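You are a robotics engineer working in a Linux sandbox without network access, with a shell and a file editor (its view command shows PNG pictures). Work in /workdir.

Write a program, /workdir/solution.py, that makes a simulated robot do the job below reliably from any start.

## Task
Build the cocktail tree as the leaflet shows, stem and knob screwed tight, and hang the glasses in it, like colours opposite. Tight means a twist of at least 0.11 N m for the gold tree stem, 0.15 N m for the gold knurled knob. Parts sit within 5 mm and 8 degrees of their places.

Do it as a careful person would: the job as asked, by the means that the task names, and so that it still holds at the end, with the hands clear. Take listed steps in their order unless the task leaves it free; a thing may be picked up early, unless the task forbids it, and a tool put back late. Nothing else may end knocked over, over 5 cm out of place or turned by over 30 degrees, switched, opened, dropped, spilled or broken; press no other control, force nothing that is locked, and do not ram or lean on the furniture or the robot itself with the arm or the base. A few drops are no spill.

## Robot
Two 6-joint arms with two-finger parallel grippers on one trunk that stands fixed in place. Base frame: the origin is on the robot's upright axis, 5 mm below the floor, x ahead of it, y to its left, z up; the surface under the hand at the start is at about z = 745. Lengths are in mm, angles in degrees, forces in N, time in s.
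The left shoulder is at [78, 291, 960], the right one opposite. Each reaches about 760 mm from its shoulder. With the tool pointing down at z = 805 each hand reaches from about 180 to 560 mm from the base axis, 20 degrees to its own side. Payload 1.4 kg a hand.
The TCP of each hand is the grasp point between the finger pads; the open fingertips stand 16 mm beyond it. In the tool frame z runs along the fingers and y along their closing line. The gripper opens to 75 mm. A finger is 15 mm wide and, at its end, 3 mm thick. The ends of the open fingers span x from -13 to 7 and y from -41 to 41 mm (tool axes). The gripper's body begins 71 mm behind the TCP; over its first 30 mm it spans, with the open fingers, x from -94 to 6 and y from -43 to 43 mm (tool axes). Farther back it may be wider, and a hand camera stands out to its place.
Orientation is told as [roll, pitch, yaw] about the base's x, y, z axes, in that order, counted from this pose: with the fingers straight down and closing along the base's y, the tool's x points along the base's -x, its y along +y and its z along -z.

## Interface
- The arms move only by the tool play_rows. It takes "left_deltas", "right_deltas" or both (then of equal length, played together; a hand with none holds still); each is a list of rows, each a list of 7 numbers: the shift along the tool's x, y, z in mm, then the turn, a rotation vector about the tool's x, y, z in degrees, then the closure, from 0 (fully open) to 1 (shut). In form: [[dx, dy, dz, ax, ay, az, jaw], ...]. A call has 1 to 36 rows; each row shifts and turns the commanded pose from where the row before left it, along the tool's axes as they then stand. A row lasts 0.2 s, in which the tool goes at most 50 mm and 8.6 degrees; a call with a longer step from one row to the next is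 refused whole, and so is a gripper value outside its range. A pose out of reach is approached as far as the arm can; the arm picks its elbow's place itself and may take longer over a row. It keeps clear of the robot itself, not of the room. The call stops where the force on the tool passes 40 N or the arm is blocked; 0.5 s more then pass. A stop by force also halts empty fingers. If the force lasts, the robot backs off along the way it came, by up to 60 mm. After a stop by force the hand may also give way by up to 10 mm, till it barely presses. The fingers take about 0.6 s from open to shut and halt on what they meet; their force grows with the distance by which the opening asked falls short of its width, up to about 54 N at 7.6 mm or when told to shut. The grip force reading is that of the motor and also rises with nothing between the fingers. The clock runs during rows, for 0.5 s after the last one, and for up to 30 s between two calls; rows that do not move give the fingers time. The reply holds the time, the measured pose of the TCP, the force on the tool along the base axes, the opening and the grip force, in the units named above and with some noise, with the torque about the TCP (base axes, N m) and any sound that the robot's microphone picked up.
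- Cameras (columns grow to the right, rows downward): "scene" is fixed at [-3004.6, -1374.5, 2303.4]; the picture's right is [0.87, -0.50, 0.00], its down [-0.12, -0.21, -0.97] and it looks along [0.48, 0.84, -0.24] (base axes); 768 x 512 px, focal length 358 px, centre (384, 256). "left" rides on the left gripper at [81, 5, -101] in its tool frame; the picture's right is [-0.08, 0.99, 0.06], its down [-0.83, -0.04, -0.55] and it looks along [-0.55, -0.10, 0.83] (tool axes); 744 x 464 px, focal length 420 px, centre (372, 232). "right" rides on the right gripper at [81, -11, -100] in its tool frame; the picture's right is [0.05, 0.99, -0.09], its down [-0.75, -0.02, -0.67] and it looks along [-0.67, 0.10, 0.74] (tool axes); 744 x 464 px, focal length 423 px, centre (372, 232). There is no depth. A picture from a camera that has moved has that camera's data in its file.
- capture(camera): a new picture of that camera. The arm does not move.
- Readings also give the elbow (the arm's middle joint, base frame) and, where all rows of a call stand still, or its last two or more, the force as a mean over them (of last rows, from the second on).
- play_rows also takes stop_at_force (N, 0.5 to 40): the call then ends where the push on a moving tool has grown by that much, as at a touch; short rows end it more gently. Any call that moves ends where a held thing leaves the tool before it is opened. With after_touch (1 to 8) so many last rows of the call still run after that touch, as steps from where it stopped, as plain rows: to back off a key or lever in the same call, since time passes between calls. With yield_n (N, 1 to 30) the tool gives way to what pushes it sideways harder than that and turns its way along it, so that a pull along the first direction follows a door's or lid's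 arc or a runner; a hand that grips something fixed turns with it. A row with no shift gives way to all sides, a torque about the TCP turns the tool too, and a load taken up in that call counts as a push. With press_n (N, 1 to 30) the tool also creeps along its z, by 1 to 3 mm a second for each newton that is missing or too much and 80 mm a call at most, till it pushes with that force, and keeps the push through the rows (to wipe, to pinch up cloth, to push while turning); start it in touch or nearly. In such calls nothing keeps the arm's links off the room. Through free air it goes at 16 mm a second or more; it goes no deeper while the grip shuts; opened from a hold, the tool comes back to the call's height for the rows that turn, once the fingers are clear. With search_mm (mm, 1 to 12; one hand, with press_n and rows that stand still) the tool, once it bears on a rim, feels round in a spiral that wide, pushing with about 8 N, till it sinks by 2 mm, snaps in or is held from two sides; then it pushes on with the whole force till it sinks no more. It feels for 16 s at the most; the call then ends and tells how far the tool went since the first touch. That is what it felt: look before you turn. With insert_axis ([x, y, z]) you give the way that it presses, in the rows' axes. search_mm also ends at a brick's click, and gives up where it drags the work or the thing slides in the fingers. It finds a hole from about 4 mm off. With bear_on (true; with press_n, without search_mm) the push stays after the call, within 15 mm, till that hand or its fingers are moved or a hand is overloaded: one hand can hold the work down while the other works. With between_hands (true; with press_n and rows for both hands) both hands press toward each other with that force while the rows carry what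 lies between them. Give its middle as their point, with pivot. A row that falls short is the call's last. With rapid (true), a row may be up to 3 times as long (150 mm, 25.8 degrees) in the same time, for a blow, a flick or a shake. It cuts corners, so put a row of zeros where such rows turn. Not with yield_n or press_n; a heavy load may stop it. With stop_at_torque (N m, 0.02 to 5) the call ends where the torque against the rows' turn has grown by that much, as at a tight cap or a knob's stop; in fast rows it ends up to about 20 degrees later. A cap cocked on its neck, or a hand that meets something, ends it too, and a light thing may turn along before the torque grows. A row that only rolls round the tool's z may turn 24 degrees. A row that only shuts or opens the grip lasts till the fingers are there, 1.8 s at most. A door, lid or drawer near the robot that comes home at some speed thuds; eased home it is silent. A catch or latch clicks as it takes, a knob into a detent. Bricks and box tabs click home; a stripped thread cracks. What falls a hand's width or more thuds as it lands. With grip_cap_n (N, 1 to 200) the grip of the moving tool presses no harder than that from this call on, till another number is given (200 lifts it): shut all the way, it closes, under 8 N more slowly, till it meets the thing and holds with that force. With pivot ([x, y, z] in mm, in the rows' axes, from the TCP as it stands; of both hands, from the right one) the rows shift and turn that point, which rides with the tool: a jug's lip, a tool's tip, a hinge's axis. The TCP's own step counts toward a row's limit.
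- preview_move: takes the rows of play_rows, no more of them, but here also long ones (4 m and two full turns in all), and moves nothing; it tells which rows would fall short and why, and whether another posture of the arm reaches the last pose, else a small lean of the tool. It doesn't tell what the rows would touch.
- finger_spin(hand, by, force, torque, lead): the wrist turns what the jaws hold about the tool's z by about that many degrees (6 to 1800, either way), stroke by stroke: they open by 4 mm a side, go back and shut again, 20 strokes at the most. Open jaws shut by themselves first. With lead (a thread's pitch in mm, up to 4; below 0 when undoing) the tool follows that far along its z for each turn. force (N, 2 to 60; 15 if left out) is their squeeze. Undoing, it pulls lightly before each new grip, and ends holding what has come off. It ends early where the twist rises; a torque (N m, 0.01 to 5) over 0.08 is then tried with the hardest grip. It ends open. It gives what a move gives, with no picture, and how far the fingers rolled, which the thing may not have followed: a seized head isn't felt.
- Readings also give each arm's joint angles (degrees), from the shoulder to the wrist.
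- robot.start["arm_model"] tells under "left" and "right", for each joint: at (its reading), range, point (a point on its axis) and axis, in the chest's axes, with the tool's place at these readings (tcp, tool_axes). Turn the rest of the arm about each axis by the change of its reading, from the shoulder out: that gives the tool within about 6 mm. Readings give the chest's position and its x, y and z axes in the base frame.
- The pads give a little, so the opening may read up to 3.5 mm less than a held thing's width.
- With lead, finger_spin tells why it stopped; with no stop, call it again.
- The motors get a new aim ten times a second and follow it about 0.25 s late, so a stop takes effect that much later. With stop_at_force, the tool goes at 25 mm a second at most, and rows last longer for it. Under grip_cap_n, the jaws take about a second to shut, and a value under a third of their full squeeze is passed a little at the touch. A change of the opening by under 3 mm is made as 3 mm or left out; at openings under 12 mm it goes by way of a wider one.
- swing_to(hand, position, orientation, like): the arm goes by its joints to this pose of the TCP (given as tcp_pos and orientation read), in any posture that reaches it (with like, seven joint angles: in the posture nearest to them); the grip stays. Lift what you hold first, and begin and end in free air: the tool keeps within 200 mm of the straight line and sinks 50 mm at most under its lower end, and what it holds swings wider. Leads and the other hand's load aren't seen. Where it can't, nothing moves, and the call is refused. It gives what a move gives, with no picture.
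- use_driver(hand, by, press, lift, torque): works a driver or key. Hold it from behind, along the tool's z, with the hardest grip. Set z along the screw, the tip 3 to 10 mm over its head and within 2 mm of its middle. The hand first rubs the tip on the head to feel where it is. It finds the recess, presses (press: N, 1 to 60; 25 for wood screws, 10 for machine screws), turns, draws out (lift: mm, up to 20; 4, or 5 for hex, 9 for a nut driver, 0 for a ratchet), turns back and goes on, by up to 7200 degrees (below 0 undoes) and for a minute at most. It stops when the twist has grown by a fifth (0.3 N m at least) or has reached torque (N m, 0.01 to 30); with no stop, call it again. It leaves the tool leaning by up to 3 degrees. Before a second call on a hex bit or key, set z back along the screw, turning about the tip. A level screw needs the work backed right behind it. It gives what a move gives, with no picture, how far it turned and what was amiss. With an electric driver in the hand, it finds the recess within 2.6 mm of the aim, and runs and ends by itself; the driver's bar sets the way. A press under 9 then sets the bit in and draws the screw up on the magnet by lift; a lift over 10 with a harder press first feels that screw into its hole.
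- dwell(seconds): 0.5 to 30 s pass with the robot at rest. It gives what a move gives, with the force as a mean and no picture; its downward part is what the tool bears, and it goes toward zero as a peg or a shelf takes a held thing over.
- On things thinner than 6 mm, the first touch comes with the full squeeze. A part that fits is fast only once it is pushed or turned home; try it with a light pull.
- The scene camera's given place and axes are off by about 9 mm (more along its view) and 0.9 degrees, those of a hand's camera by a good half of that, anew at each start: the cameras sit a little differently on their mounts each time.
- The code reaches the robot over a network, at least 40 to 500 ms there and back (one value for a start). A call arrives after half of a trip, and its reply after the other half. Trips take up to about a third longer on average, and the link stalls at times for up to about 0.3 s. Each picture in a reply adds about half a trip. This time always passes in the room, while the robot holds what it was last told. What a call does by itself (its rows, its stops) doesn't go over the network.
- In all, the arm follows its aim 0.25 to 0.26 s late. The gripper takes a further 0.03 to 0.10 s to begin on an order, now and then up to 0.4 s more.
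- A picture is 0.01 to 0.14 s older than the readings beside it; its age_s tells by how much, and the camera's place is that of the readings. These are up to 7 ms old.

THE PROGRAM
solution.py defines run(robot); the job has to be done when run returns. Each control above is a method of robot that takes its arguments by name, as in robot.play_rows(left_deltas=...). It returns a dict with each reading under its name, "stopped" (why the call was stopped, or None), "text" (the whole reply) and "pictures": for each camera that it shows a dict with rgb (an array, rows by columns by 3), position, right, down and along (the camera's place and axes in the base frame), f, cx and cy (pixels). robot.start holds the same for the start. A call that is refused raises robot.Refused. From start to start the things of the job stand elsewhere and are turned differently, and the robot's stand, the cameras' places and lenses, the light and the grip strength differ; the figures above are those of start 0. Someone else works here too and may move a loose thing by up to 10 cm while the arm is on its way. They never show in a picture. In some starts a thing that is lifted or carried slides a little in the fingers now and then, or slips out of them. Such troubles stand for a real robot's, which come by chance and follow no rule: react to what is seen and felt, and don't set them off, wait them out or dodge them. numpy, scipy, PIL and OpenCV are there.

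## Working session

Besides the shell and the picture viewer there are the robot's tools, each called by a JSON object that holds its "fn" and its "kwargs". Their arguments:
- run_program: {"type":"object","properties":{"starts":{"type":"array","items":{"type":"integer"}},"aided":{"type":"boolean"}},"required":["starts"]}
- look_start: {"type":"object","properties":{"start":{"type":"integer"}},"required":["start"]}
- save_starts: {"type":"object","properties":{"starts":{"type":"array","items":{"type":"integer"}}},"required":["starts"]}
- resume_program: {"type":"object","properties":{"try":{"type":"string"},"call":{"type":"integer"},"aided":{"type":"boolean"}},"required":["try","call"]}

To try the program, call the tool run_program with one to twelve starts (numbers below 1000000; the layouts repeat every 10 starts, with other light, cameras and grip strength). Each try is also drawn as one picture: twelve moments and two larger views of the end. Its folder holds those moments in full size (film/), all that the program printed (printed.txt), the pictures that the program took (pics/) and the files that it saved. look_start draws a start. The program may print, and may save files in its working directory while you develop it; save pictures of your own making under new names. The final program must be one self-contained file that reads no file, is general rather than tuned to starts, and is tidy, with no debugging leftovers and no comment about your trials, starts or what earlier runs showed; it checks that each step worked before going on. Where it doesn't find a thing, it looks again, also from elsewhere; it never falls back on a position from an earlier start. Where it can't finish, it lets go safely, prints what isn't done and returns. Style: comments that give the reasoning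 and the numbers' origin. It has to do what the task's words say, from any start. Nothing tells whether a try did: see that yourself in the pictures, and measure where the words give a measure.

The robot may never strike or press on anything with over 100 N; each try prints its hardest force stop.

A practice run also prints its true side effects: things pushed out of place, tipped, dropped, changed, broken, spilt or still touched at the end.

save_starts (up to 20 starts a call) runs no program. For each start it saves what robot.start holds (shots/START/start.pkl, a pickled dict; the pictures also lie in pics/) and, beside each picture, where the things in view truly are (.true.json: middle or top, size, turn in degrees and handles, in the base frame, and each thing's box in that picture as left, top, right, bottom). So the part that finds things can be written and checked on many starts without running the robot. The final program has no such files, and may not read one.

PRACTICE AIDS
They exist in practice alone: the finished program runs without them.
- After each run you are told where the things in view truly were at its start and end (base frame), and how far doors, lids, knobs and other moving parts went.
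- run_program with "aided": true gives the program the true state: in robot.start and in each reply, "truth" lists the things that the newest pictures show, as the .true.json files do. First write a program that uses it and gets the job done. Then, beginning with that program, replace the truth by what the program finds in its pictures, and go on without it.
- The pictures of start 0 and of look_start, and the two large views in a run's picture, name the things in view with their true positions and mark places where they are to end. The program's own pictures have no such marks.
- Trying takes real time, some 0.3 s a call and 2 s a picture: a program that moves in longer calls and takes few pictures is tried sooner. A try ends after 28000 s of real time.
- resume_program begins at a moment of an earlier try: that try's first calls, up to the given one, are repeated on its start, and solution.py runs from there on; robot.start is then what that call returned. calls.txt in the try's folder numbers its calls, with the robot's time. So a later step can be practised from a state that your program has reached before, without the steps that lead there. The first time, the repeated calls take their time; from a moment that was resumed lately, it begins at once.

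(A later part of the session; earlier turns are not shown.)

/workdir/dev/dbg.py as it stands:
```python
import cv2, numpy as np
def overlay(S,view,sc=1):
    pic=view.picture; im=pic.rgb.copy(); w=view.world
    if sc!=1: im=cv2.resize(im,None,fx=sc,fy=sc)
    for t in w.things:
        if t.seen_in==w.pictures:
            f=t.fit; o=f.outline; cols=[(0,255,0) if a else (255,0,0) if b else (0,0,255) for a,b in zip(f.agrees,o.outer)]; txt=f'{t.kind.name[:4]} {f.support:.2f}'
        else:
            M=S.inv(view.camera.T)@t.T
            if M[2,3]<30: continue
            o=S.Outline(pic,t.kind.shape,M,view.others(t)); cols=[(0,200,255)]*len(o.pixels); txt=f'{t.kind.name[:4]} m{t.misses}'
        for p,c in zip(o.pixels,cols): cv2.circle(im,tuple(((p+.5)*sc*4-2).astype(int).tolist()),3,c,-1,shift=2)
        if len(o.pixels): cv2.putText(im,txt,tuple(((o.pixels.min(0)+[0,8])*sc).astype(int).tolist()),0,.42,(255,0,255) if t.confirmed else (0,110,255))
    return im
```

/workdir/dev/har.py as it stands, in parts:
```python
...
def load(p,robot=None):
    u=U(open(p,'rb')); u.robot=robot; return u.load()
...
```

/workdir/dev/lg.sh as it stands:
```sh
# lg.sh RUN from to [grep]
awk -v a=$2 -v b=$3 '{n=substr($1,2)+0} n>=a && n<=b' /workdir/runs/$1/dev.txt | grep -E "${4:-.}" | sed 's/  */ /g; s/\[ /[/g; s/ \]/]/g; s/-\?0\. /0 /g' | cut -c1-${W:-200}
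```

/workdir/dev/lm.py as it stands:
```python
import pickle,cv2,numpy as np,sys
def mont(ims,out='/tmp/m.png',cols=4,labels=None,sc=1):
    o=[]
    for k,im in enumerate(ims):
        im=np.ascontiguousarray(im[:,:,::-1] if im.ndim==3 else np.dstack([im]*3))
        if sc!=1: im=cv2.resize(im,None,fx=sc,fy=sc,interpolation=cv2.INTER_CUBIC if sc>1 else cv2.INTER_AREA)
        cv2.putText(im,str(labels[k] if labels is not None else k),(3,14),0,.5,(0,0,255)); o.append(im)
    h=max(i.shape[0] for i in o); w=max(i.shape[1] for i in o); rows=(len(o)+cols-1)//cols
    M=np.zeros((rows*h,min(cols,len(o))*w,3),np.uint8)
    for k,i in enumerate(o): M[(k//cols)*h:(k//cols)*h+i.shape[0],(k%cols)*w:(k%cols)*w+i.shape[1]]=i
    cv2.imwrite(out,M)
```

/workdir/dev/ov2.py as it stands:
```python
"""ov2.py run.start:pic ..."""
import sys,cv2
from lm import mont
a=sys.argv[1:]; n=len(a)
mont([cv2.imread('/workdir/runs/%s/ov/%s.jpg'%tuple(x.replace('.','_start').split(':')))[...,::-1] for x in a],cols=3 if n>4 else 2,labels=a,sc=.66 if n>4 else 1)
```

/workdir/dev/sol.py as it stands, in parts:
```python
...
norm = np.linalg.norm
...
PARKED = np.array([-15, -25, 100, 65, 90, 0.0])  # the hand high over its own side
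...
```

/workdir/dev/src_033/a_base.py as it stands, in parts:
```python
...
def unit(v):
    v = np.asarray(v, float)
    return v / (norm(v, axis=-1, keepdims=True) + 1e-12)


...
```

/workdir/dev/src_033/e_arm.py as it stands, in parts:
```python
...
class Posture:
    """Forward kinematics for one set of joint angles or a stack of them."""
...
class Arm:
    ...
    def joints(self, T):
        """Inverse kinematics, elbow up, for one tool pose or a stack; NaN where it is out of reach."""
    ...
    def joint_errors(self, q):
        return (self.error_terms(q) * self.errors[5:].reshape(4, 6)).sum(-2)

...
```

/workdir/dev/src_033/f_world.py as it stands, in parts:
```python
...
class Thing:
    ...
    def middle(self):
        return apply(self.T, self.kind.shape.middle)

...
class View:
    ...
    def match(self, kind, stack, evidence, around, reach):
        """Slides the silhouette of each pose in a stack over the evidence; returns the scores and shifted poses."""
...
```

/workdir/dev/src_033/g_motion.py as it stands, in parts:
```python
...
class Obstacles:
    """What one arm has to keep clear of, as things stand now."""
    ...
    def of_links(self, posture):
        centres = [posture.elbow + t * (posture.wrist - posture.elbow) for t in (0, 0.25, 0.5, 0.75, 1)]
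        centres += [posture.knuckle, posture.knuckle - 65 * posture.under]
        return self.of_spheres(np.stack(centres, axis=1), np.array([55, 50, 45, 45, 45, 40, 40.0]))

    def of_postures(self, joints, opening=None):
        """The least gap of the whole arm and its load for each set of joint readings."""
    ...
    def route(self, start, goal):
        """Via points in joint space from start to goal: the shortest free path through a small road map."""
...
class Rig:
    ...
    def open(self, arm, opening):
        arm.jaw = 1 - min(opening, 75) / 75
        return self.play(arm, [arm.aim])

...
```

```bash
cd /workdir/dev; W=200 bash lg.sh 034_start17 855 890
```

```text
[855 1404] r 1 [3.2 1.4 2.4 0 0 0.] 1.0 -> [508.3 170.3 994.3] [7.4 -58.9 30.6] F [1.4 0.2 1.9] t 0.02 w 54.7 12.2 
[856 1404] r 1 [-1. -0.8 -1.1 -0.6 -1. 0.9] 1.0 -> [508.4 169.6 985.4] [9.1 -58.9 28.9] F [3.3 4.6 0.4] t 0.01 w 54.7 12.1 
[857 1405] r 2 [-9.6 1. -4.3 0 0 -0.] 1.0 -> [509.9 170.5 1001.1] [9.5 -59.6 28.5] F [4.1 5.4 -0.4] t -0.06 w 54.7 12.5 
[858 1406] r 1 [5.3 -0.3 1. 0 0 0.] 1.0 -> [507.7 169.8 994.6] [9.2 -59.2 28.8] F [2.7 2.8 0.6] t 0.01 w 54.7 12.2 
[859 1408] r 5 [12.5 -1.3 6.8 0 0 0.] 1.0 -> [507.8 169.5 981.5] [9.3 -59.2 28.8] F [1.6 2.3 -0.3] t 0.05 w 54.7 12.1 
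[860 1410] r 8 [19.3 -1.9 10.5 0 0 0.] 1.0 -> [508.7 170.4 964.3] [9.8 -60.1 28.3] F [1.7 1.7 0.2] t 0.02 w 54.7 12.3 
[860 1410] ## press ('glass', 3) [-1.3 -0.7 29.3 -0.2 0.6] -> [-0.3 1.2 -1.5 -0.1 -0.4] True
[861 1410] PIC 167 r 0.2s 7 HELD pink[0.3 -0.1 -0.6 0 0.5 -0.] s0.72/0.58
[862 1410] PIC 168 l 0.3s 8 
[863 1412] r 1 [3.8 -2. 3.3 0.2 1. -0.1] 1.0 -> [509.5 170.1 964.6] [9.8 -59.9 28.3] F [2.5 1.9 1.2] t 0.0 w 54.7 12.3 
[864 1413] r 1 [0 0 0 0 0 0.] 0.08 -> [510.6 171.3 966.2] [10 -60.2 28.1] F [-1.6 -1.9 -0.1] t -0.01 w 68.8 0.0 
[865 1415] r 4 [0.2 0 -37.7 0 0 0.] 0.08 -> [486.3 150.1 979.9] [9.9 -59.7 28.3] F [6.8 5.8 -0.6] t 0.06 w 68.8 0.2 
[866 1415] PIC 169 r 0.3s 7 
[867 1415] PIC 170 l 0.3s 8 
[867 1415] >> verify 
[867 1415] CHECKPOINT 
[867 1415] >> fetch pink glass[764.7 -165.1 783.5] 
[867 1415] >> pick right pink glass[764.7 -165.1 783.5] 
[868 1418] l 9 [10.4 69.5 -103.1 -33.7 4.8 -42.1] 0.0 -> [303.1 366.7 1111.1] [-0.1 -39.6 15.2] F [-1.9 -0.7 -4.4] t -0.08 w 74.9 0.1 
[869 1422] r 16 [114.9 -397. 35. 3.8 -7.3 -1.3] 0.07 -> [722.5 -162.7 840.4] [6.8 -67.8 26.9] F [-0.2 0.1 1.4] t 0.0 w 68.8 0.0 
[870 1422] PIC 171 r 0.1s 1 
[871 1424] r 2 [4.4 -4. 27.4 0.1 0.3 -0.3] 0.07 -> [743.7 -156. 823.8] [6.5 -67.4 27.2] F [-13. -2. 1.4] t 0.07 w 68.8 0.0 
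[872 1425] r 1 [-1.7 2.7 1.7 0.1 -0.1 -0.2] 0.07 -> [744.6 -150.3 825.5] [5.4 -67.7 28.4] F [2.1 1.2 -0.6] t 0.03 w 68.8 0.2 
[873 1426] r 3 [1.2 -1.9 21. 0.1 0.2 0.3] 0.07 -> [762.7 -142. 815.2] [5.5 -67.6 28.4] F [-11.3 -1.1 1.7] t 0.01 w 68.8 0.1 
[874 1427] r 1 [-0.6 1.5 -1. 0.2 0.1 0.3] 0.07 -> [761.5 -140.7 813.7] [6.2 -67.1 27.5] F [12.2 0.9 -2.4] t 0.04 w 68.8 0.1 
[875 1428] r 1 [-2.2 -0.2 -1.4 0 -0.4 -0.1] 0.07 -> [758.2 -141.8 808.5] [6.5 -66.7 27.2] F [9.4 1.1 -0.9] t 0.01 w 68.8 0.0 
[876 1429] r 2 [-8.3 -0.9 -0.2 0.1 -0.8 -0.3] 0.07 -> [762.5 -140.5 821.7] [6. -68.1 27.6] F [-11.4 -1.9 2.] t 0.03 w 68.8 0.1 
[877 1431] r 2 [0 0 0 0 0 0.] 1.0 {'grip_cap_n': 12} -> [762.1 -141. 821.] [6. -68.1 27.5] F [-0.7 -0.6 0.2] t 0.02 w 55.8 9.4 
[878 1432] r 4 [-27.8 1. -11. 0 0 -0.] 1.0 -> [758.7 -142. 838.2] [7.5 -66.4 26.1] F [5.1 0.7 -2.6] t 0.0 w 55.8 8.9 
[879 1432] PIC 172 r 0.1s 1 HELD pink[-1.6 0.3 -0.8 -0.1 0.1 0.1] s0.73/0.62
[880 1439] r 25 [-156.2 619.6 -22.4 -17.8 -2.4 -5.4] 1.0 -> [396.7 313.4 1025.7] [2.6 -70.9 46.] F [3. 3.4 1.8] t -0.12 w 55.8 9.3 
[881 1443] l 19 [38.6 -44.1 87.8 39.3 -17.3 47.5] 0.0 -> [285.6 397. 1020.] [0.1 -43.3 -39.4] F [-0.7 1. -0.5] t -0.02 w 74.9 0.1 
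[882 1443] PIC 173 l 0.9s 8 hub[0 0 0 0 0 -24.6] s0.86/0.36; bran m1; pink m1; purp m1; bran m1
[883 1443] PIC 174 r 0.2s 0 bran m1; pink m1; purp m2; bran m1; HELD pink[0 0 0 0 0 0.] unseen
[884 1443] PIC 175 l 0.7s 8 bran m2; pink m2; purp m3; bran m2; pink[-1.5 0 4.2 0.1 -3.4 -0.1] s0.53/0.44
[884 1443] ## TROUBLE the tree is not where it was ['fit:2341', 'insert:2266']
[885 1449] r {'seconds': 2} -> [396. 313.8 1024.7] [2.8 -70.8 46.1] F [-0.2 -2.5 -0.1] t -0.1 w 55.8 9.1 
[885 1449] CHECKPOINT 
[885 1449] >> fetch pink glass[418.2 308.6 984.6] 
[885 1449] >> put_down right stop[440 -60 746.1][0 0 1.] 
[886 1454] l 22 [-42.8 -23. -110 -28.3 35.3 -39.5] 0.0 -> [303.2 367.9 1112.4] [-0.1 -39.9 15.1] F [2. 2. 3.2] t -0.07 w 74.9 0.1 
[887 1462] r 36 [279.6 -245.1 -6.7 -10.1 3. -9.6] 1.0 -> [435. -52.5 846.5] [6.9 -63.4 54.8] F [0.5 -0.4 -0.1] t 0.02 w 55.1 14.4 
[888 1462] PIC 176 r 0.5s 6 pink m3; purp m4; bran m2; HELD pink[0 0 0.1 0 0 0.] unseen
[889 1464] r 3 [18.1 1.8 10.1 -0.2 -0.8 -0.6] 1.0 -> [432.2 -50.1 826.] [7.1 -64. 55.] F [0.8 -0.8 0.5] t -0.02 w 55.1 14.1 
[890 1466] r 4 [8.7 -1.5 4.3 0.2 -0.2 -0.4] 1.0 -> [435.8 -46.9 823.5] [5.2 -65.5 57.2] F [-3.7 -2.5 3.7] t 0.03 w 55.1 14.5 
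```

```bash
cd /workdir/dev; cat > t.py <<'E'
from har import *
def parts(w,arm,q):
    o=Obstacles(w,arm); res=[]
    for t in w.things:
        if t is arm.held: continue
        a=Obstacles(w,arm); a.bodies=[(t.kind.shape,t.T,0)]; a.height=0; a.fence=a.fence[:0]
        g=a.of_postures(q); l=a.of_links(Posture(arm,q+arm.joint_errors(q)))
        if g.min()<29: res.append((t.kind.name,t.middle.round(),g.min().round(1),int(g.argmin()),'link',l.min().round(1)))
    return res
def show(w,arm,q0,q1):
    v=Obstacles(w,arm).route(q0,q1); print(arm.name,'vias\n',v, Posture(arm,v).tool[:,:3,3])
    for a,b in zip(v,v[1:]):
        for r in parts(w,arm,np.linspace(a,b,40)): print('  ',r)
        print('--')
H=load('/workdir/runs/034_start17/ck/867.pkl'); w=H.world; L,R=H.arms
for s,t in H.tree.items(): print(s,t.middle)
show(w,L,L.joints(L.read),PARKED)
L.read=Posture(L,PARKED).tool
w2,a2,_=load('/workdir/runs/034_start17/ov/171.pkl')
show(w,R,R.joints(R.read),a2.joints(a2.read))
w3,a3,_=load('/workdir/runs/034_start17/ov/172.pkl')
w4,a4,_=load('/workdir/runs/034_start17/ov/173.pkl')
show(w3,a3,a3.joints(a3.read),w4.arms[1].joints(w4.arms[1].read))
show(w4,a4,PARKED,a4.joints(a4.read))
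E
python3 t.py; sed -n 868,883p /workdir/runs/034_start17/calls.txt | cut -c1-200; ls /workdir/runs/034_start17/film
```

```text
('stem', 0) [458.4 235.2 853.1]
('hub', 0) [458.2 235.5 909.5]
('knob', 0) [458.4 235.3 945.2]
('branch', 0) [515.4 276.3 918.9]
('branch', 3) [498.9 178.3 919.1]
('branch', 1) [417.5 292.6 919.1]
('branch', 2) [401.1 194.7 919. ]
('glass', 0) [540.6 295.9 944.1]
('glass', 3) [516.9 154.1 944. ]
left vias
 [[ -7.4 -17.8 111.9  51.2  61.2 -37.2]
 [-15.  -25.  100.   65.   90.    0. ]] [[ 356.3  281.2 1042.1]
 [ 301.9  364.7 1107.9]]
   ('foot', array([459., 235., 767.]), np.float64(19.3), 39, 'link', np.float64(30.0))
   ('branch rest', array([679., 376., 758.]), np.float64(19.3), 39, 'link', np.float64(30.0))
   ('purple glass', array([ 619., -138.,  783.]), np.float64(19.3), 39, 'link', np.float64(30.0))
   ('hub', array([458., 236., 910.]), np.float64(19.3), 39, 'link', np.float64(30.0))
   ('branch', array([401., 195., 919.]), np.float64(19.3), 39, 'link', np.float64(30.0))
   ('branch', array([417., 293., 919.]), np.float64(19.3), 39, 'link', np.float64(30.0))
   ('pink glass', array([517., 154., 944.]), np.float64(19.3), 39, 'link', np.float64(30.0))
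   ('purple glass', array([541., 296., 944.]), np.float64(19.3), 39, 'link', np.float64(30.0))
   ('knob', array([458., 235., 945.]), np.float64(19.3), 39, 'link', np.float64(30.0))
   ('branch', array([515., 276., 919.]), np.float64(19.3), 39, 'link', np.float64(30.0))
   ('pink glass', array([ 765., -165.,  783.]), np.float64(19.3), 39, 'link', np.float64(30.0))
   ('stem', array([458., 235., 853.]), np.float64(19.3), 39, 'link', np.float64(30.0))
   ('branch', array([499., 178., 919.]), np.float64(19.3), 39, 'link', np.float64(30.0))
--
right vias
 [[ 47.7  38.2  72.5   9.4  97.    9.8]
 [ 47.7  30.2  72.5   9.4  97.    9.8]
 [  6.   55.3  64.9 -13.5  64.   -8.6]
 [  6.   63.3  64.9 -13.5  64.   -8.6]] [[ 486.3  149.8  979. ]
 [ 480.6  143.5 1062.3]
 [ 732.7 -161.6  932.5]
 [ 722.5 -162.7  840.4]]
   ('pink glass', array([517., 154., 944.]), np.float64(6.2), 0, 'link', np.float64(30.0))
   ('branch', array([499., 178., 919.]), np.float64(27.5), 0, 'link', np.float64(30.0))
--
--
   ('pink glass', array([ 765., -165.,  783.]), np.float64(20.0), 37, 'link', np.float64(30.0))
--
right vias
 [[  7.7  77.6  35.1   3.   65.8  -8. ]
 [  7.7  69.6  35.1   3.   65.8  -8. ]
 [ 64.3  57.6  35.9  16.3 104.4   6.1]] [[ 758.7 -142.   838.2]
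 [ 768.8 -140.6  935.9]
 [ 396.   313.8 1024.7]]
--
   ('hub', array([458., 236., 909.]), np.float64(6.6), 32, 'link', np.float64(30.0))
   ('branch', array([401., 195., 919.]), np.float64(-2.6), 31, 'link', np.float64(30.0))
   ('branch', array([417., 293., 919.]), np.float64(3.1), 37, 'link', np.float64(30.0))
   ('pink glass', array([517., 154., 944.]), np.float64(-6.7), 28, 'link', np.float64(30.0))
   ('purple glass', array([541., 296., 944.]), np.float64(-0.6), 32, 'link', np.float64(30.0))
   ('knob', array([458., 235., 945.]), np.float64(0.2), 34, 'link', np.float64(30.0))
   ('branch', array([515., 276., 919.]), np.float64(-5.6), 32, 'link', np.float64(30.0))
   ('stem', array([458., 235., 853.]), np.float64(19.6), 34, 'link', np.float64(30.0))
   ('branch', array([499., 178., 919.]), np.float64(11.1), 25, 'link', np.float64(30.0))
--
left vias
 [[-15.  -25.  100.   65.   90.    0. ]
 [-34.5 -34.5  81.5  71.8  73.8 -54.1]
 [-41.6 -14.9 117.6  56.5  75.5 -61.2]
 [-42.6 -13.2 110.6  75.   47.2 -79. ]] [[ 301.9  364.7 1107.9]
 [ 240.1  408.9 1248.2]
 [ 265.5  476.8  982.9]
 [ 285.6  397.  1020. ]]
   ('foot', array([458., 235., 767.]), np.float64(18.0), 5, 'link', np.float64(30.0))
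   ('branch rest', array([679., 376., 758.]), np.float64(18.0), 5, 'link', np.float64(30.0))
   ('purple glass', array([ 619., -138.,  783.]), np.float64(18.0), 5, 'link', np.float64(30.0))
   ('hub', array([458., 236., 909.]), np.float64(18.0), 5, 'link', np.float64(30.0))
   ('branch', array([401., 195., 919.]), np.float64(18.0), 5, 'link', np.float64(30.0))
   ('branch', array([417., 293., 919.]), np.float64(18.0), 5, 'link', np.float64(30.0))
   ('pink glass', array([517., 154., 944.]), np.float64(18.0), 5, 'link', np.float64(30.0))
   ('purple glass', array([541., 296., 944.]), np.float64(18.0), 5, 'link', np.float64(30.0))
   ('knob', array([458., 235., 945.]), np.float64(18.0), 5, 'link', np.float64(30.0))
   ('branch', array([515., 276., 919.]), np.float64(18.0), 5, 'link', np.float64(30.0))
   ('pink glass', array([416., 306., 986.]), np.float64(18.0), 5, 'link', np.float64(30.0))
   ('stem', array([458., 235., 853.]), np.float64(18.0), 5, 'link', np.float64(30.0))
   ('branch', array([499., 178., 919.]), np.float64(18.0), 5, 'link', np.float64(30.0))
--
   ('foot', array([458., 235., 767.]), np.float64(28.0), 0, 'link', np.float64(30.0))
   ('branch rest', array([679., 376., 758.]), np.float64(28.0), 0, 'link', np.float64(30.0))
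   ('purple glass', array([ 619., -138.,  783.]), np.float64(28.0), 0, 'link', np.float64(30.0))
   ('hub', array([458., 236., 909.]), np.float64(28.0), 0, 'link', np.float64(30.0))
   ('branch', array([401., 195., 919.]), np.float64(28.0), 0, 'link', np.float64(30.0))
   ('branch', array([417., 293., 919.]), np.float64(28.0), 0, 'link', np.float64(30.0))
   ('pink glass', array([517., 154., 944.]), np.float64(28.0), 0, 'link', np.float64(30.0))
   ('purple glass', array([541., 296., 944.]), np.float64(28.0), 0, 'link', np.float64(30.0))
   ('knob', array([458., 235., 945.]), np.float64(28.0), 0, 'link', np.float64(30.0))
   ('branch', array([515., 276., 919.]), np.float64(28.0), 0, 'link', np.float64(30.0))
   ('pink glass', array([416., 306., 986.]), np.float64(28.0), 0, 'link', np.float64(30.0))
   ('stem', array([458., 235., 853.]), np.float64(28.0), 0, 'link', np.float64(30.0))
   ('branch', array([499., 178., 919.]), np.float64(28.0), 0, 'link', np.float64(30.0))
--
--
868 1418.5 s play_rows
869 1422.4 s play_rows
870 1422.6 s capture
871 1423.9 s play_rows
872 1424.8 s play_rows
873 1426.1 s play_rows
874 1427.1 s play_rows
875 1428.0 s play_rows
876 1429.1 s play_rows
877 1431.0 s play_rows
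878 1432.5 s play_rows
879 1432.7 s capture
880 1438.6 s play_rows
881 1443.2 s play_rows
882 1443.4 s capture
883 1444.6 s capture
00_0s.png
01_56s.png
02_109s.png
03_179s.png
04_287s.png
05_466s.png
06_712s.png
07_878s.png
08_1084s.png
09_1334s.png
10_1643s.png
11_1996s.png
```

```bash
cd /workdir/dev; W=170 bash lg.sh 034_start18 0 2000 '##|>> (pick|put|push|rake|draw|lay)' | cut -c1-150 | head -90
```

```text
[24 52] >> pick left branch[489.4 212.1 751.1] 
[32 67] >> put_down left stop[444.9 416.8 766.5][-0.1 0.2 1.] 
[40 79] >> pick left knob[490.2 85.7 758.1] 
[48 91] >> put_down left stop[380 580 746.7][0 0 1.] 
[56 107] >> draw_foot
[75 138] >> draw_foot
[96 169] >> pick left branch[662.1 267.9 768.5] 
[107 182] >> put_down left stop[500 609.8 767.9][0 -0.2 1.] 
[117 200] >> push left branch[770.5 271.7 752.6]
[131 244] >> pick left branch[723.1 217.1 752.6] 
[140 256] >> put_down left stop[415.1 -83.2 768.2][0.1 0.2 1.] 
[150 275] >> pick right pink glass[506.9 -116.1 784.6] 
[157 295] >> put_down right stop[500 -380 747.7][0 0 1.] 
[167 316] >> pick right purple glass[694.1 -131.3 785.7] 
[174 335] >> put_down right stop[640 -400 748.7][0 0 1.] 
[185 353] >> rake_in right hub[858.9 -123.3 760.3]
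[185 353] >> pick left branch[420.1 461.9 752.5] 
[195 378] >> put_down left stop[536.8 4.9 768.1][0.2 -0.1 1.] 
[203 392] >> pick right branch[580.5 -19.7 753.4] 
[217 412] >> push right hub[858.8 -123.3 760.6]
[228 435] >> push right hub[851.2 -171.5 760.7]
[242 457] >> put_down right stop[455.1 -283.2 768.2][0.1 0.2 1.] 
[252 478] >> pick right purple glass[640.3 -400.2 784.6] 
[261 500] >> put_down right stop[460 -460 747.6][0 0 1.] 
[270 517] >> pick right pink glass[676.3 -280.5 784.6] 
[278 537] >> put_down right stop[540 -460 747.5][0 0 1.] 
[289 554] >> push right hub[844.8 -188.5 760.3]
[304 596] >> push right hub[778.4 -226.5 760.3]
[318 656] >> rake_in left purple glass[836.1 -18.9 784.6]
[318 656] >> pick right branch[481.3 -239.3 752.2] 
[329 677] >> put_down right stop[455.1 -156.8 767.9][0.1 -0.2 1.] 
[338 690] >> pick left branch[481.1 -197.8 752.9] 
[349 708] >> push left purple glass[836. -18.9 784.6]
[362 737] >> push left purple glass[791.1 -68.8 784.6]
[374 760] >> put_down left stop[455.1 -156.8 767.9][0.1 -0.2 1.] 
[386 783] >> rake_in right stem[901.8 -312.5 765.9]
[386 783] >> pick right branch[480.2 -201.7 752.1] 
[396 810] >> push right stem[901.8 -312.5 766.]
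[409 838] >> push right stem[880 -336.3 766.]
[423 862] >> push right stem[847.5 -386.4 766.3]
[438 894] >> put_down right stop[455.1 -243.2 767.8][0.1 0.2 1.] 
[445 905] >> pick right stem[863.6 -331.1 766.3] 
[455 921] >> put_down right stop[440 -140 747.2][0 0 1.] 
[464 935] >> pick left stem[440.1 -139.2 825.3] 
[474 956] >> put_down left stop[420 440 747.4][0 0 1.] 
[482 970] >> pick left stem[420.2 442.4 825.7] 
[507 1007] ## press ('stem', 0) [-2.7 0.1 14. 0.6 -0.8] -> [0.5 1.9 5.5 -0.1 -1.] True
[610 1184] >> pick right hub[714.3 -235.9 760.6] 
[633 1222] ## press ('hub', 0) [0.3 -0.3 38.5 0.7 0.3] -> [1.7 0.1 20.3 -1.8 -0.1] False
[641 1234] ## press ('hub', 0) [-0.1 -0.2 37.5 0.3 0.6] -> [1.6 0 -1.1 0.1 -0.4] True
[648 1240] >> pick left knob[381.5 579.1 769.8] 
[670 1276] ## press ('knob', 0) [0 -0.1 12.7 -0.6 -0.] -> [0.3 0.8 6.7 -0.8 0.1] True
[790 1480] >> pick left branch[483.3 -197.8 752.4] 
[800 1495] >> put_down left stop[444.9 396.8 768.1][-0.1 0.2 1.] 
[809 1511] >> pick left branch[421.4 443. 752.6] 
[843 1563] ## press ('branch', 0) [0.4 -0.1 22.4 0 0.7] -> [8.6 -1.2 -4. -2.1 1.] True
[859 1584] ## press ('branch', 0) [-0.2 -0.4 24.1 -0.5 0.2] -> [6.9 -7.2 20.2 -2.9 2.2] False
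[874 1604] ## press ('branch', 0) [-0.4 -0.8 24.5 -0.6 0.2] -> [0.5 -1.3 4.3 -2.6 1.] False
[888 1623] ## press ('branch', 0) [1.6 0.9 24.3 0 0.3] -> [1.4 -0.9 4. -2.1 1.3] False
[905 1645] ## press ('branch', 0) [-1.2 0.6 24.7 -0.1 0.4] -> [1.1 -0.7 4.4 -2.7 0.8] False
[926 1672] ## press ('branch', 0) [1.1 -2.1 22.8 -0.2 0.2] -> [1.7 -0.9 4.2 -1.9 0.4] False
[938 1689] ## press ('branch', 0) [1.1 2.6 24.9 0 0.1] -> [4.4 -4.7 19.9 -1.7 1.8] False
[953 1708] ## press ('branch', 0) [-2.4 -1.5 23.5 -0.2 0.5] -> [2.4 -6.6 20 -2.3 1.8] False
[954 1710] >> lay_down left
[954 1710] >> put_down left stop[417.4 390.1 766.9][0 0 1.] 
[964 1733] ## TROUBLE the branch does not go onto its seat ['fit:2341', 'insert:2281']
[965 1736] >> pick left branch[455.9 413.4 752.5] 
[1004 1788] ## press ('branch', 3) [1.4 1.4 22.6 -1. -0.8] -> [9.1 2.7 -7.9 -2. -0.8] True
[1021 1812] ## press ('branch', 3) [1.6 -0.3 23.4 -0.5 0.4] -> [1.9 -0.7 16.6 -0.8 -0.1] False
[1035 1828] ## press ('branch', 3) [1.4 -0.3 22.1 -0.5 -0.1] -> [-8.7 2.2 -18.8 2.3 1.1] True
[1038 1831] >> lay_down left
[1038 1831] >> put_down left stop[434.1 465. 766.9][0 0 1.] 
[1049 1846] ## TROUBLE the branch does not go onto its seat ['fit:2341', 'insert:2281']
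[1052 1856] >> pick left branch[446.9 415.2 752.3] 
[1095 1912] ## press ('branch', 0) [-0.5 2.2 22.2 0.3 -0.5] -> [-0.1 1.7 20.6 -0.9 0.1] False
[1111 1933] ## press ('branch', 0) [-0.3 0.4 24.4 0.4 0.2] -> [0.6 -0.5 -0.1 -0.7 1.1] True
[1118 1938] >> pick left branch[437.6 -41.7 751.9] 
[1144 1979] ## press ('branch', 3) [0.2 0.1 23.2 -0.2 0.2] -> [-0.8 0.6 -0.3 -0.3 0.3] True
[1151 1984] >> pick left branch[500.4 559.9 752.5] 
[1173 2024] ## press ('branch', 1) [-0.3 0.3 23.4 -0.4 -0.4] -> [1.6 -0.7 -1.2 -0.3 -0.3] True
[1180 2030] >> pick left branch[621.2 418.9 768.4] 
[1203 2075] ## press ('branch', 2) [-0.3 -0.2 23.4 0.9 0.2] -> [-1.6 0.1 20.1 2.4 0.7] False
[1210 2084] ## press ('branch', 2) [0.2 0.4 22.6 -0.3 -0.3] -> [-0.3 0 0.2 -0.3 -0.5] True
[1220 2098] ## TROUBLE the branch does not sit in its place ['fit:2348', 'verify:2333']
[1221 2102] >> pick left branch[393. 167.5 924.5] 
[1244 2132] ## press ('branch', 2) [0 0.4 22.6 0 0.4] -> [0.2 1. -0.3 0.1 0.4] True
[1251 2137] >> pick right purple glass[460.9 -460.7 784.] 
[1261 2154] >> put_down right stop[480 -80 747.1][0 0 1.] 
[1269 2167] >> pick left purple glass[479.6 -80.9 784.1] 
[1292 2206] ## press ('glass', 0) [-0.3 -0.7 29.6 -0.8 -0.8] -> [2.5 -1.5 -2.1 -0.6 -0.9] True
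```

```bash
cd /workdir/dev; cat > t.py <<'E'
from har import *
import glob,re
rows=[]
for run in ['034_start17','029_start0','029_start16','034_start18','029_start24']:
    L=open(f'/workdir/runs/{run}/dev.txt').read().split('\n')
    for i,l in enumerate(L):
        m=re.match(r'\[\d+ \d+\] PIC (\d+) (.)',l); p=re.match(r'\[\d+ \d+\] (.) (\d+) ',L[i-1]) if i else None
        if m and p and p[1]==m[2] and int(p[2])>8:
            w,a,_=load(f'/workdir/runs/{run}/ov/{m[1]}.pkl')
            d=(a.read-a.aim)[:3,3]; out=(a.read[:3,3]-a.base)*[1,1,0]
            rows.append((norm(out),d@unit(out),d@np.cross(Z,unit(out)),d[2],a.held is not None))
r=np.array(rows)
for lo in range(150,850,100):
    s=r[(r[:,0]>lo)&(r[:,0]<lo+100)]
    if len(s): print(lo,len(s),s[:,1:4].mean(0),s[:,1:4].std(0),s[:,3].min())
E
python3 t.py
```

```text
150 28 [2.4 0.4 2.3] [3.  2.5 1.8] -0.09364344272444214
250 46 [-0.6 -0.3  2.3] [3.4 3.8 3. ] -4.110309457175163
350 102 [-0.7  0.4  2. ] [3.5 2.8 4.2] -7.472083170613132
450 98 [ 0.5 -0.4  2.3] [2.  2.3 3.2] -6.679321548131384
550 51 [-0.3  0.1  3.4] [2.3 2.7 3.8] -7.068431517902582
650 6 [0.5 0.6 4.6] [1.5 1.4 3.1] -1.7711099812549946
750 4 [-0.5  0.6  0.2] [1.8 2.2 1.5] -1.3606048630723535
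```

```bash
cd /workdir/dev; W=150 bash lg.sh 034_start18 640 700 | cut -c1-150; W=150 bash lg.sh 034_start18 700 790 | awk '/ r | l /{printf "%s ", $0~/grip_cap/ ? "\n" : ""; for(i=1;i<=NF;i++) if($i=="t") printf "%s ", $(i+1)} /PIC|##|>>/{print}' | cut -c1-200
```

```text
[640 1232] r 5 [0.1 0 0.2 0.1 0 0.1] 1.0 -> [435.9 189.2 925.3] [3.3 -50.2 26.8] F [-5.9 -8.7 -1.6] t 0.07 w 55.9 22.3 
[641 1234] r 3 [5.4 -0.2 4.5 0 0 0.] 1.0 -> [437.7 188.2 925.2] [3.1 -50.4 26.7] F [-4.4 -5.3 2.] t -0.02 w 55.9 22.8 
[641 1234] ## press ('hub', 0) [-0.1 -0.2 37.5 0.3 0.6] -> [1.6 0 -1.1 0.1 -0.4] True
[642 1234] PIC 130 r 0.2s 5 HELD hub[-0.3 0 -0.7 0.1 -0.4 0.] s0.96/0.83
[643 1234] PIC 131 l 0.2s 5 
[644 1236] r 1 [-6.8 2.8 -3.5 -0.4 0 0.2] 1.0 -> [436.4 189. 926.2] [3. -50.3 26.8] F [-0.5 -3.2 -1.1] t 0.0 w 55.9 22.3 
[645 1238] r 1 [0 0 0 0 0 0.] 0.07 -> [436.8 188.6 926.3] [3. -50.3 26.8] F [1.3 -0.6 0.2] t 0.03 w 69.9 0.0 
[646 1240] r 4 [-0.1 -0.7 -37.6 0 0 0.] 0.07 -> [415.7 176.7 945.8] [2.9 -50.2 27.1] F [1.6 1.2 0.] t 0.03 w 69.9 0.1 
[647 1240] PIC 132 r 0.2s 5 
[648 1240] PIC 133 l 0.2s 5 
[648 1240] >> verify 
[648 1240] CHECKPOINT 
[648 1240] >> fetch knob[381.5 579.1 769.8] 
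[648 1240] >> pick left knob[381.5 579.1 769.8] 
[649 1245] r 17 [43.9 -555.7 -264.5 32.4 10.3 29.8] 0.07 -> [307.5 -364.6 1106.6] [0.1 -40.2 -15.1] F [0.5 0.8 -2.] t -0.08 w 69.9 0.1 
[650 1250] l 20 [-18.5 238.7 135.1 -40.7 22.6 -122.4] 0.4 -> [373.9 574.8 842.] [-0.8 -1. 73.4] F [1.4 0.1 1.5] t -0.01 w 45.2 0.1 
[651 1250] PIC 134 l 0.1s 2 
[652 1251] l 3 [-5.8 0.5 38.5 -1.2 0.6 -0.1] 0.52 -> [371.3 578.6 801.9] [0.9 0.5 73.7] F [-2.7 -2. -0.3] t 0.05 w 36.9 0.0 
[653 1252] l 1 [-2.5 -2.1 -1.9 0.5 -0.8 0.2] 0.52 -> [375.2 581.1 801.8] [0.5 -0.5 73.4] F [4.4 5.3 -1.1] t -0.01 w 36.9 0.1 
[654 1254] l 3 [0.9 0.8 20 0.1 0.2 -0.1] 0.52 -> [375.5 582.7 786.3] [0.3 -0.9 73.5] F [-0.4 -1.1 0.5] t 0.0 w 36.9 0.1 
[655 1255] l 1 [2.4 0.9 4.5 -0.1 0.6 0.] 0.52 -> [373.6 581. 781.4] [0.4 -0.4 73.6] F [0.7 1.8 0.3] t -0.01 w 36.9 0.1 
[656 1256] l 2 [0 0 0 0 0 0.] 1.0 {'grip_cap_n': 30} -> [372.7 580.3 780.] [0.2 -0.1 73.5] F [-0.4 -0.2 0.2] t -0.01 w 22.0 25.6 
[657 1258] l 4 [0.4 0.2 -29.8 0 0 0.] 1.0 -> [371.4 578.3 801.7] [0.5 0.3 73.6] F [-0.9 0.2 -1.1] t -0.01 w 22.0 25.7 
[658 1258] PIC 135 l 0.1s 2 HELD knob[-0.8 0.2 -2.1 -0.4 0.2 0.] s0.94/0.61
[659 1263] l 19 [338.8 -207.5 -180.6 1.2 -0.1 4.8] 1.0 -> [451.2 194. 981.7] [-0.8 -0.5 68.8] F [5.8 -1.1 1.7] t 0.07 w 22.0 26.2 
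[660 1266] r 13 [-143.1 322.8 215.8 -59.7 -7.4 -59.5] 0.0 -> [384.5 13.6 1059.8] [2.9 -49.3 66.4] F [-3.7 -4.9 -3.7] t 0.08 w 74.9 0.0 
[661 1266] PIC 136 r 0.2s 6 
[662 1266] PIC 137 l 0.2s 4 HELD knob[0.4 0 -0.5 0.1 0.2 -0.] s0.71/0.45
[663 1266] PIC 138 r 0.7s 6 
[664 1270] l 3 [-3.6 -2.4 14.5 0 0 -0.] 1.0 -> [453. 193.9 968.3] [-0.5 -0.5 68.6] F [-0.9 0.3 -0.1] t 0.01 w 22.0 26.1 
[665 1271] l 1 [-1.4 -0.9 1.1 0 0 0.] 1.0 -> [453.6 195. 967.5] [-0.4 -0.5 68.5] F [0.8 0.1 0.6] t 0.04 w 22.0 25.9 
[666 1271] PIC 139 l 0.2s 4 HELD knob[0.1 0 -0.3 0 -0.1 0.] s0.67/0.38
[667 1271] PIC 140 r 0.7s 6 
[668 1273] l 1 [-1.7 -0.7 0.5 0 0 0.] 1.0 -> [454.1 195.4 965.8] [-0.2 -0.4 68.5] F [-2.2 0.1 -1.1] t 0.01 w 22.0 25.4 
[669 1274] l 1 [-1. -0.4 -0.8 0 0 0.] 1.0 -> [455. 196.2 966.] [-0.3 -0.5 68.6] F [-1.4 -0.3 -0.8] t 0.02 w 22.0 26.0 
[670 1276] l 5 [0 0 13.2 0 0 0.] 1.0 -> [455.1 197.2 960.] [-0.5 -0.5 68.5] F [6.8 -1.4 6.2] t 0.01 w 22.0 25.9 
[670 1276] ## press ('knob', 0) [0 -0.1 12.7 -0.6 -0.] -> [0.3 0.8 6.7 -0.8 0.1] True
[671 1276] PIC 141 l 0.2s 3 HELD knob[0 0 0.1 0 0 -0.] unseen
[672 1276] PIC 142 r 0.7s 6 
[673 1284] l 27 [1. 8.2 -10.1 1.1 0.4 174.9] 1.0 -> [458.7 196.8 959.7] [0.2 0.2 -105.4] F [6.5 0.9 0.4] t 0.02 w 22.0 26.3 
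[674 1285] l 1 [0 0 0 0 0 0.] 0.52 -> [457.3 194.8 959.8] [0.1 0.1 -106.1] F [1.9 -0.9 0.3] t 0.01 w 35.7 0.1 
[675 1288] l 13 [4.7 -4.5 -5.9 -2.5 0.1 -180.] 0.52 {'rapid': True} -> [449.5 190.8 967.3] [0.5 0 73.5] F [5.8 -0.9 2.1] t -0.02 w 35.7 0.1 
[676 1290] l 2 [0 0 0 0 0 0.] 1.0 {'grip_cap_n': 200} -> [453.5 190.6 966.7] [-0.4 0.3 73.5] F [2.4 -0.3 -0.3] t 0.02 w 21.7 58.1 
[677 1291] l 4 [-0.6 0.4 -0.1 0 0 20.] 1.0 -> [451.5 192.1 966.8] [-0.4 0.4 54.2] F [3.5 -2. 0.3] t 0.04 w 21.7 57.9 
[678 1293] l 4 [-0.6 0.4 0 0.4 -0.3 20.] 1.0 -> [449.1 193. 966.4] [-0.5 0.2 34.6] F [-3. 0.4 0.5] t 0.09 w 21.7 58.1 
[679 1294] l 4 [-0.6 0.4 0 0.6 -0.8 20.] 1.0 -> [448.5 195.3 966.8] [-0.7 -0.7 14.2] F [9.3 -1.5 2.8] t 0.11 w 21.7 57.7 
[680 1296] l 4 [-0.6 0.4 0.1 0.2 -0.4 20.] 1.0 -> [449. 198. 966.5] [-0.5 -1.3 -5.7] F [6. 0.6 1.2] t 0.08 w 21.7 57.9 
[681 1298] l 4 [-0.6 0.4 0.1 0 0 20.] 1.0 -> [450.1 199.9 966.7] [-0.1 -1.1 -25.5] F [9.1 1. 2.4] t 0.0 w 21.7 58.1 
[682 1299] l 4 [-0.6 0.4 0.1 0.3 0.4 20.] 1.0 -> [452.1 201.8 966.7] [0.2 -0.9 -45.2] F [7.1 1.4 1.8] t 0.15 w 21.7 58.0 
[683 1300] l 4 [-0.6 0.4 0.1 0.7 0.7 20.] 1.0 -> [454.3 202.7 966.5] [0.2 0.1 -65.3] F [8.6 0.9 2.5] t 0.04 w 21.7 58.1 
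[684 1302] l 4 [-0.6 0.4 0.1 0.4 0.3 20.] 1.0 -> [456.8 203.1 966.6] [0.2 0.9 -85.6] F [7.7 0.6 1.9] t 0.05 w 21.7 57.9 
[685 1304] l 4 [-0.6 0.4 0.1 0 0 20.] 1.0 -> [458.5 202.1 966.] [0.2 0.9 -105.4] F [-0.9 4.8 0.7] t 0.03 w 21.7 58.1 
[686 1305] l 1 [0 0 0 0 0 0.] 0.52 -> [457.8 198.2 965.8] [0.2 0.7 -105.9] F [1.6 0.6 -0.5] t 0.03 w 36.5 0.1 
[687 1308] l 13 [4.8 -4.5 -0.1 -2.5 0 -180.] 0.52 {'rapid': True} -> [449. 191.6 967.6] [-0.1 0.2 73.5] F [5.8 -1.9 1.5] t -0.08 w 36.5 0.2 
[688 1309] l 2 [0 0 0 0 0 0.] 1.0 {'grip_cap_n': 200} -> [453. 190.6 967.4] [-0.9 0 73.8] F [-0.4 -0.1 0.4] t 0.02 w 21.7 57.8 
[689 1311] l 4 [-0.6 0.4 -0.1 0 0 20.] 1.0 -> [450.3 190.6 967.1] [-0.3 0.2 54.] F [-5.6 1.4 0.2] t 0.07 w 21.7 57.8 
[690 1312] l 4 [-0.6 0.4 0 0.4 -0.3 20.] 1.0 -> [449.2 193.4 967.3] [-0.5 0.1 34.2] F [-8.5 0.4 0.8] t 0.05 w 21.7 58.6 
[691 1314] l 4 [-0.6 0.4 0 0.6 -0.8 20.] 1.0 -> [448.5 195.3 967.3] [-0.5 -0.7 14.3] F [-7.3 2. -1.2] t 0.05 w 21.7 57.9 
[692 1316] l 4 [-0.6 0.4 0.1 0.2 -0.5 20.] 1.0 -> [449.2 197.7 967.4] [-0.3 -1.2 -5.6] F [2.5 0.6 0.4] t 0.09 w 21.7 58.1 
[693 1317] l 4 [-0.6 0.4 0.1 0 0 20.] 1.0 -> [450.2 200 967.4] [0.1 -1.2 -25.2] F [5.1 0.8 1.] t 0.1 w 21.7 58.4 
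[694 1319] l 4 [-0.6 0.4 0.1 0.3 0.4 20.] 1.0 -> [451.8 201.7 967.5] [0.5 -0.8 -45.3] F [7.6 0.8 3.] t 0.05 w 21.7 57.7 
[695 1320] l 4 [-0.6 0.4 0.1 0.7 0.7 20.] 1.0 -> [454.4 202.2 967.4] [0.3 0.2 -65.3] F [4.6 0.2 1.2] t 0.09 w 21.7 58.6 
[696 1322] l 4 [-0.6 0.4 0.1 0.4 0.3 20.] 1.0 -> [457.1 202.2 967.1] [0.3 1.1 -85.] F [5.5 0.7 1.7] t 0.04 w 21.7 57.8 
[697 1323] l 4 [-0.6 0.4 0.1 0 0 20.] 1.0 -> [459.5 201.9 966.9] [0.5 1.3 -105.2] F [8.8 -0.1 2.9] t 0.06 w 21.7 58.0 
[698 1324] l 1 [0 0 0 0 0 0.] 0.52 -> [457.1 195.5 966.6] [0.3 1.1 -106.] F [1.1 -1. -0.2] t -0.01 w 36.5 0.0 
[699 1328] l 13 [4.8 -4.5 -0.1 -2.5 0 -180.] 0.52 {'rapid': True} -> [448.8 191.1 967.7] [0 0 73.3] F [7.6 -2.2 1.4] t -0.01 w 36.5 0.1 
[700 1329] l 2 [0 0 0 0 0 0.] 1.0 {'grip_cap_n': 200} -> [452.9 190.1 966.9] [-0.8 -0.1 73.6] F [1.9 -1.8 -0.3] t -0.03 w 21.7 57.9 

 -0.03  0.04  0.08  0.1  0.06  0.05  0.09  0.07  0.05  0.05  0.01  -0.08 
 0.0  0.04  0.05  0.05  0.05  0.06  0.11  0.1  0.12  0.04  -0.03  0.03 
 -0.03  0.09  0.07  0.06  0.08  0.11  0.04  0.09  0.07  0.09  0.02  -0.08 
 -0.03  0.08  0.05  0.1  0.09  0.1  0.06  0.07  0.05  0.02  0.02  -0.04 
 -0.07  0.08  0.08  0.06  0.07  0.08  0.06  0.12  0.03  0.02  -0.03  -0.09 
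 0.0  0.09  0.05  0.09  0.1  0.09  0.08  0.06  0.06  0.05  0.0  -0.04 
 0.01  0.07  -0.03  0.08  0.08  0.1  0.12  0.08  0.09  0.09  0.02  -0.12 
 -0.01  -0.06  0.05  [787 1473] PIC 143 l 0.6s 5 
[787 1473] >> verify 
[787 1473] >> look_anew knob[457.1 194. 947.2]
 0.03  -0.02  [790 1480] PIC 144 l 0.2s 5 
[790 1480] >> fetch branch[483.3 -197.8 752.4] 
[790 1480] >> pick left branch[483.3 -197.8 752.4] 
```

```bash
cd /workdir/runs/034_start18; ls; cat printed.txt | tail -30 | cut -c1-250
```

```text
calls.txt
ck
dev.txt
film
film.png
ov
pics
printed.txt
solution.py
964 Setback: the branch does not go onto its seat.
1049 Setback: the branch does not go onto its seat.
1220 Setback: the branch does not sit in its place.
Not done: the knob is in its place but was not felt to get tight.
[1389] END 11 pics 303 cpu 306
```

```bash
cd /workdir/dev; W=170 bash lg.sh 034_start18 700 790 'grip_cap'; W=170 bash lg.sh 034_start18 772 790; W=170 bash lg.sh 029_start0 0 2000 'grip_cap_n.: 200|press \(.knob' | sed -n '/knob/,+14p'; python3 ov2.py 034.18:142 034.18:143 034.18:144 034.18:141
```

```text
[700 1329] l 2 [0 0 0 0 0 0.] 1.0 {'grip_cap_n': 200} -> [452.9 190.1 966.9] [-0.8 -0.1 73.6] F [1.9 -1.8 -0.3] t -0.03 w 21.7 57.9 
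[712 1350] l 2 [0 0 0 0 0 0.] 1.0 {'grip_cap_n': 200} -> [452.3 188.7 968.9] [-1.1 -0.2 73.5] F [-2.1 0.2 0.2] t 0.0 w 21.3 58.1 
[724 1370] l 2 [0 0 0 0 0 0.] 1.0 {'grip_cap_n': 200} -> [452.5 188.4 970.] [-1.2 -0.3 73.6] F [-0.8 -1. 0.9] t -0.03 w 21.3 57.4 
[736 1390] l 2 [0 0 0 0 0 0.] 1.0 {'grip_cap_n': 200} -> [452.2 187.5 967.6] [-1. -0.3 74.] F [1.4 -0.6 0.6] t -0.03 w 21.3 57.7 
[748 1410] l 2 [0 0 0 0 0 0.] 1.0 {'grip_cap_n': 200} -> [451.8 186.5 967.5] [-1.2 -0.4 73.6] F [3.2 -0.7 0.2] t -0.07 w 21.3 58.5 
[760 1430] l 2 [0 0 0 0 0 0.] 1.0 {'grip_cap_n': 200} -> [451.5 186.3 967.2] [-1.3 -0.3 73.7] F [1.9 -0.4 0.] t 0.0 w 21.3 57.8 
[772 1450] l 2 [0 0 0 0 0 0.] 1.0 {'grip_cap_n': 200} -> [451.3 185.3 967.] [-1.5 -0.2 73.9] F [1.5 -1.3 -0.5] t 0.01 w 21.3 58.4 
[784 1470] l 2 [0 0 0 0 0 0.] 1.0 {'grip_cap_n': 200} -> [465.7 194.1 972.7] [-4.3 -2.9 75.3] F [5.1 0.8 2.] t -0.01 w 0.0 45.0 
[772 1450] l 2 [0 0 0 0 0 0.] 1.0 {'grip_cap_n': 200} -> [451.3 185.3 967.] [-1.5 -0.2 73.9] F [1.5 -1.3 -0.5] t 0.01 w 21.3 58.4 
[773 1451] l 4 [-0.6 0.4 -0.1 0 0 20.] 1.0 -> [448. 187.9 967.1] [-0.7 0.1 54.5] F [-8.9 1.7 1.1] t 0.07 w 21.3 58.2 
[774 1453] l 5 [-0.6 0.4 -0.1 0 0 20.] 1.0 -> [444.8 189.1 967.4] [-0.2 0 34.5] F [-7.5 3.2 -0.5] t -0.03 w 21.3 58.2 
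[775 1455] l 5 [-0.6 0.4 0 0.6 -0.8 20.] 1.0 -> [444. 193. 967.3] [0 0 14.5] F [-5.8 2.6 0.9] t 0.08 w 21.3 57.8 
[776 1457] l 4 [-0.6 0.4 0.1 0.2 -0.5 20.] 1.0 -> [444.1 197.1 967.2] [0.3 -0.2 -5.3] F [-9.5 3.9 0.] t 0.08 w 21.3 57.6 
[777 1458] l 4 [-0.6 0.4 0.1 0 0 20.] 1.0 -> [445.7 201. 967.6] [1.1 -0.3 -25.2] F [8.8 0.9 4.1] t 0.1 w 21.3 57.9 
[778 1460] l 4 [-0.6 0.4 0.1 0.3 0.4 20.] 1.0 -> [448.1 203.6 967.7] [1.7 1.1 -45.3] F [9.4 2.3 3.3] t 0.12 w 21.3 57.1 
[779 1461] l 4 [-0.6 0.4 0.1 0.7 0.7 20.] 1.0 -> [451.9 205.8 967.7] [1.4 2.4 -65.] F [4.7 0.7 2.8] t 0.08 w 21.3 57.7 
[780 1463] l 4 [-0.6 0.4 0.1 0 0 20.] 1.0 -> [455.9 206.3 967.6] [1.3 3.3 -84.7] F [5.1 2.8 1.4] t 0.09 w 21.3 58.6 
[781 1464] l 4 [-0.6 0.4 0.1 0 0 20.] 1.0 -> [459.7 205.7 967.9] [1.2 3.7 -104.6] F [10.1 1.5 1.8] t 0.09 w 21.3 57.8 
[782 1466] l 1 [0 0 0 0 0 0.] 0.52 -> [454.9 191.1 964.9] [0.8 1.1 -105.7] F [2.3 -1.2 0.1] t 0.02 w 36.1 0.1 
[783 1469] l 13 [4.8 -4.4 0 -1.6 0 -180.] 0.52 {'rapid': True} -> [481.7 201.6 974.] [-7.6 -4.5 76.4] F [8.6 4.2 2.7] t -0.12 w 35.7 0.0 
[784 1470] l 2 [0 0 0 0 0 0.] 1.0 {'grip_cap_n': 200} -> [465.7 194.1 972.7] [-4.3 -2.9 75.3] F [5.1 0.8 2.] t -0.01 w 0.0 45.0 
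[785 1471] l 1 [0 0 0 0 0 0.] 0.52 -> [482.2 190.1 975.5] [-8.8 -2.9 75.6] F [5.8 0.1 1.4] t -0.06 w 35.3 0.1 
[786 1473] l 4 [2.7 5.9 -37.1 0 0 -0.] 0.52 -> [441.7 187.5 999.6] [-0.8 -1.3 74.6] F [-0.7 1.4 -1.6] t 0.05 w 36.1 0.1 
[787 1473] PIC 143 l 0.6s 5 
[787 1473] >> verify 
[787 1473] >> look_anew knob[457.1 194. 947.2]
[788 1477] r 13 [166.9 -289.4 -244.1 59.7 7.4 59.5] 0.0 -> [306.5 -362.2 1107.6] [0 -40 -14.3] F [1. -0.5 -0.6] t 0.03 w 74.9 0.1 
[789 1480] l 10 [57.1 27.8 -71.4 13.6 -40.1 43.3] 0.0 -> [367.4 137.3 1054.9] [2.2 -41.5 28.] F [0.2 -1.1 0.3] t -0.02 w 74.9 0.0 
[790 1480] PIC 144 l 0.2s 5 
[790 1480] CHECKPOINT 
[790 1480] >> fetch branch[483.3 -197.8 752.4] 
[790 1480] >> pick left branch[483.3 -197.8 752.4] 
[323 481] ## press ('knob', 0) [0.4 -0.3 13.4 0.2 -0.1] -> [0.1 -0.6 6. -0.7 0.3] True
[329 494] l 2 [0 0 0 0 0 0.] 1.0 {'grip_cap_n': 200} -> [456.1 160.7 957.9] [1. 2.3 72.1] F [1.3 -1.1 -0.4] t -0.01 w 21.7 54.2 
[341 513] l 2 [0 0 0 0 0 0.] 1.0 {'grip_cap_n': 200} -> [455.9 160.7 958.7] [0.8 2.4 71.9] F [0.4 -0.5 0.1] t -0.01 w 21.7 54.0 
[353 531] l 2 [0 0 0 0 0 0.] 1.0 {'grip_cap_n': 200} -> [455.9 160.5 959.4] [0.6 2.3 71.9] F [1.8 -1.5 -0.4] t 0.06 w 21.7 53.8 
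[365 549] l 2 [0 0 0 0 0 0.] 1.0 {'grip_cap_n': 200} -> [456. 160.8 958.9] [0.7 2.3 72.] F [1.5 -1. 0.] t 0.02 w 21.7 54.7 
[377 567] l 2 [0 0 0 0 0 0.] 1.0 {'grip_cap_n': 200} -> [456. 160.8 957.7] [0.7 2.3 71.9] F [3.1 -1.8 1.] t -0.04 w 21.7 54.0 
[389 585] l 2 [0 0 0 0 0 0.] 1.0 {'grip_cap_n': 200} -> [456. 161.4 957.2] [0.7 2.4 71.9] F [-1.1 -0.4 -0.2] t -0.01 w 21.7 54.3 
[401 603] l 2 [0 0 0 0 0 0.] 1.0 {'grip_cap_n': 200} -> [456.1 161.5 956.7] [0.6 2.5 72.] F [1.4 -0.3 -1.2] t 0.0 w 21.7 53.7 
[413 622] l 2 [0 0 0 0 0 0.] 1.0 {'grip_cap_n': 200} -> [456.2 161.4 956.7] [0.7 2.4 72.] F [1.1 -1.2 0.8] t 0.04 w 21.7 54.4 
[425 640] l 2 [0 0 0 0 0 0.] 1.0 {'grip_cap_n': 200} -> [455.8 161.3 957.7] [0.6 2.5 72.] F [2.3 -0.7 0.1] t 0.02 w 21.7 54.1 
[437 659] l 2 [0 0 0 0 0 0.] 1.0 {'grip_cap_n': 200} -> [456.2 162.3 957.1] [0.7 2.5 71.9] F [-0.2 -0.8 -0.6] t -0.02 w 21.7 54.3 
[449 677] l 2 [0 0 0 0 0 0.] 1.0 {'grip_cap_n': 200} -> [455.7 161.2 955.9] [0.6 2.5 71.9] F [0.1 -1.6 0.5] t -0.01 w 21.7 54.2 
[461 695] l 2 [0 0 0 0 0 0.] 1.0 {'grip_cap_n': 200} -> [456.1 161.8 956.7] [0.7 2.5 71.7] F [-0.7 0.6 -0.5] t -0.01 w 21.7 53.6 
[478 718] l 2 [0 0 0 0 0 0.] 1.0 {'grip_cap_n': 200} -> [383.7 279.2 766.] [-1.6 1.7 -7.9] F [1. 0.4 0.] t -0.01 w 11.2 54.2 
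[496 741] l 2 [0 0 0 0 0 0.] 1.0 {'grip_cap_n': 200} -> [324. 576.7 767.] [0.1 -1.1 121.3] F [-0.8 0.7 -0.1] t 0.04 w 11.2 54.1 
```

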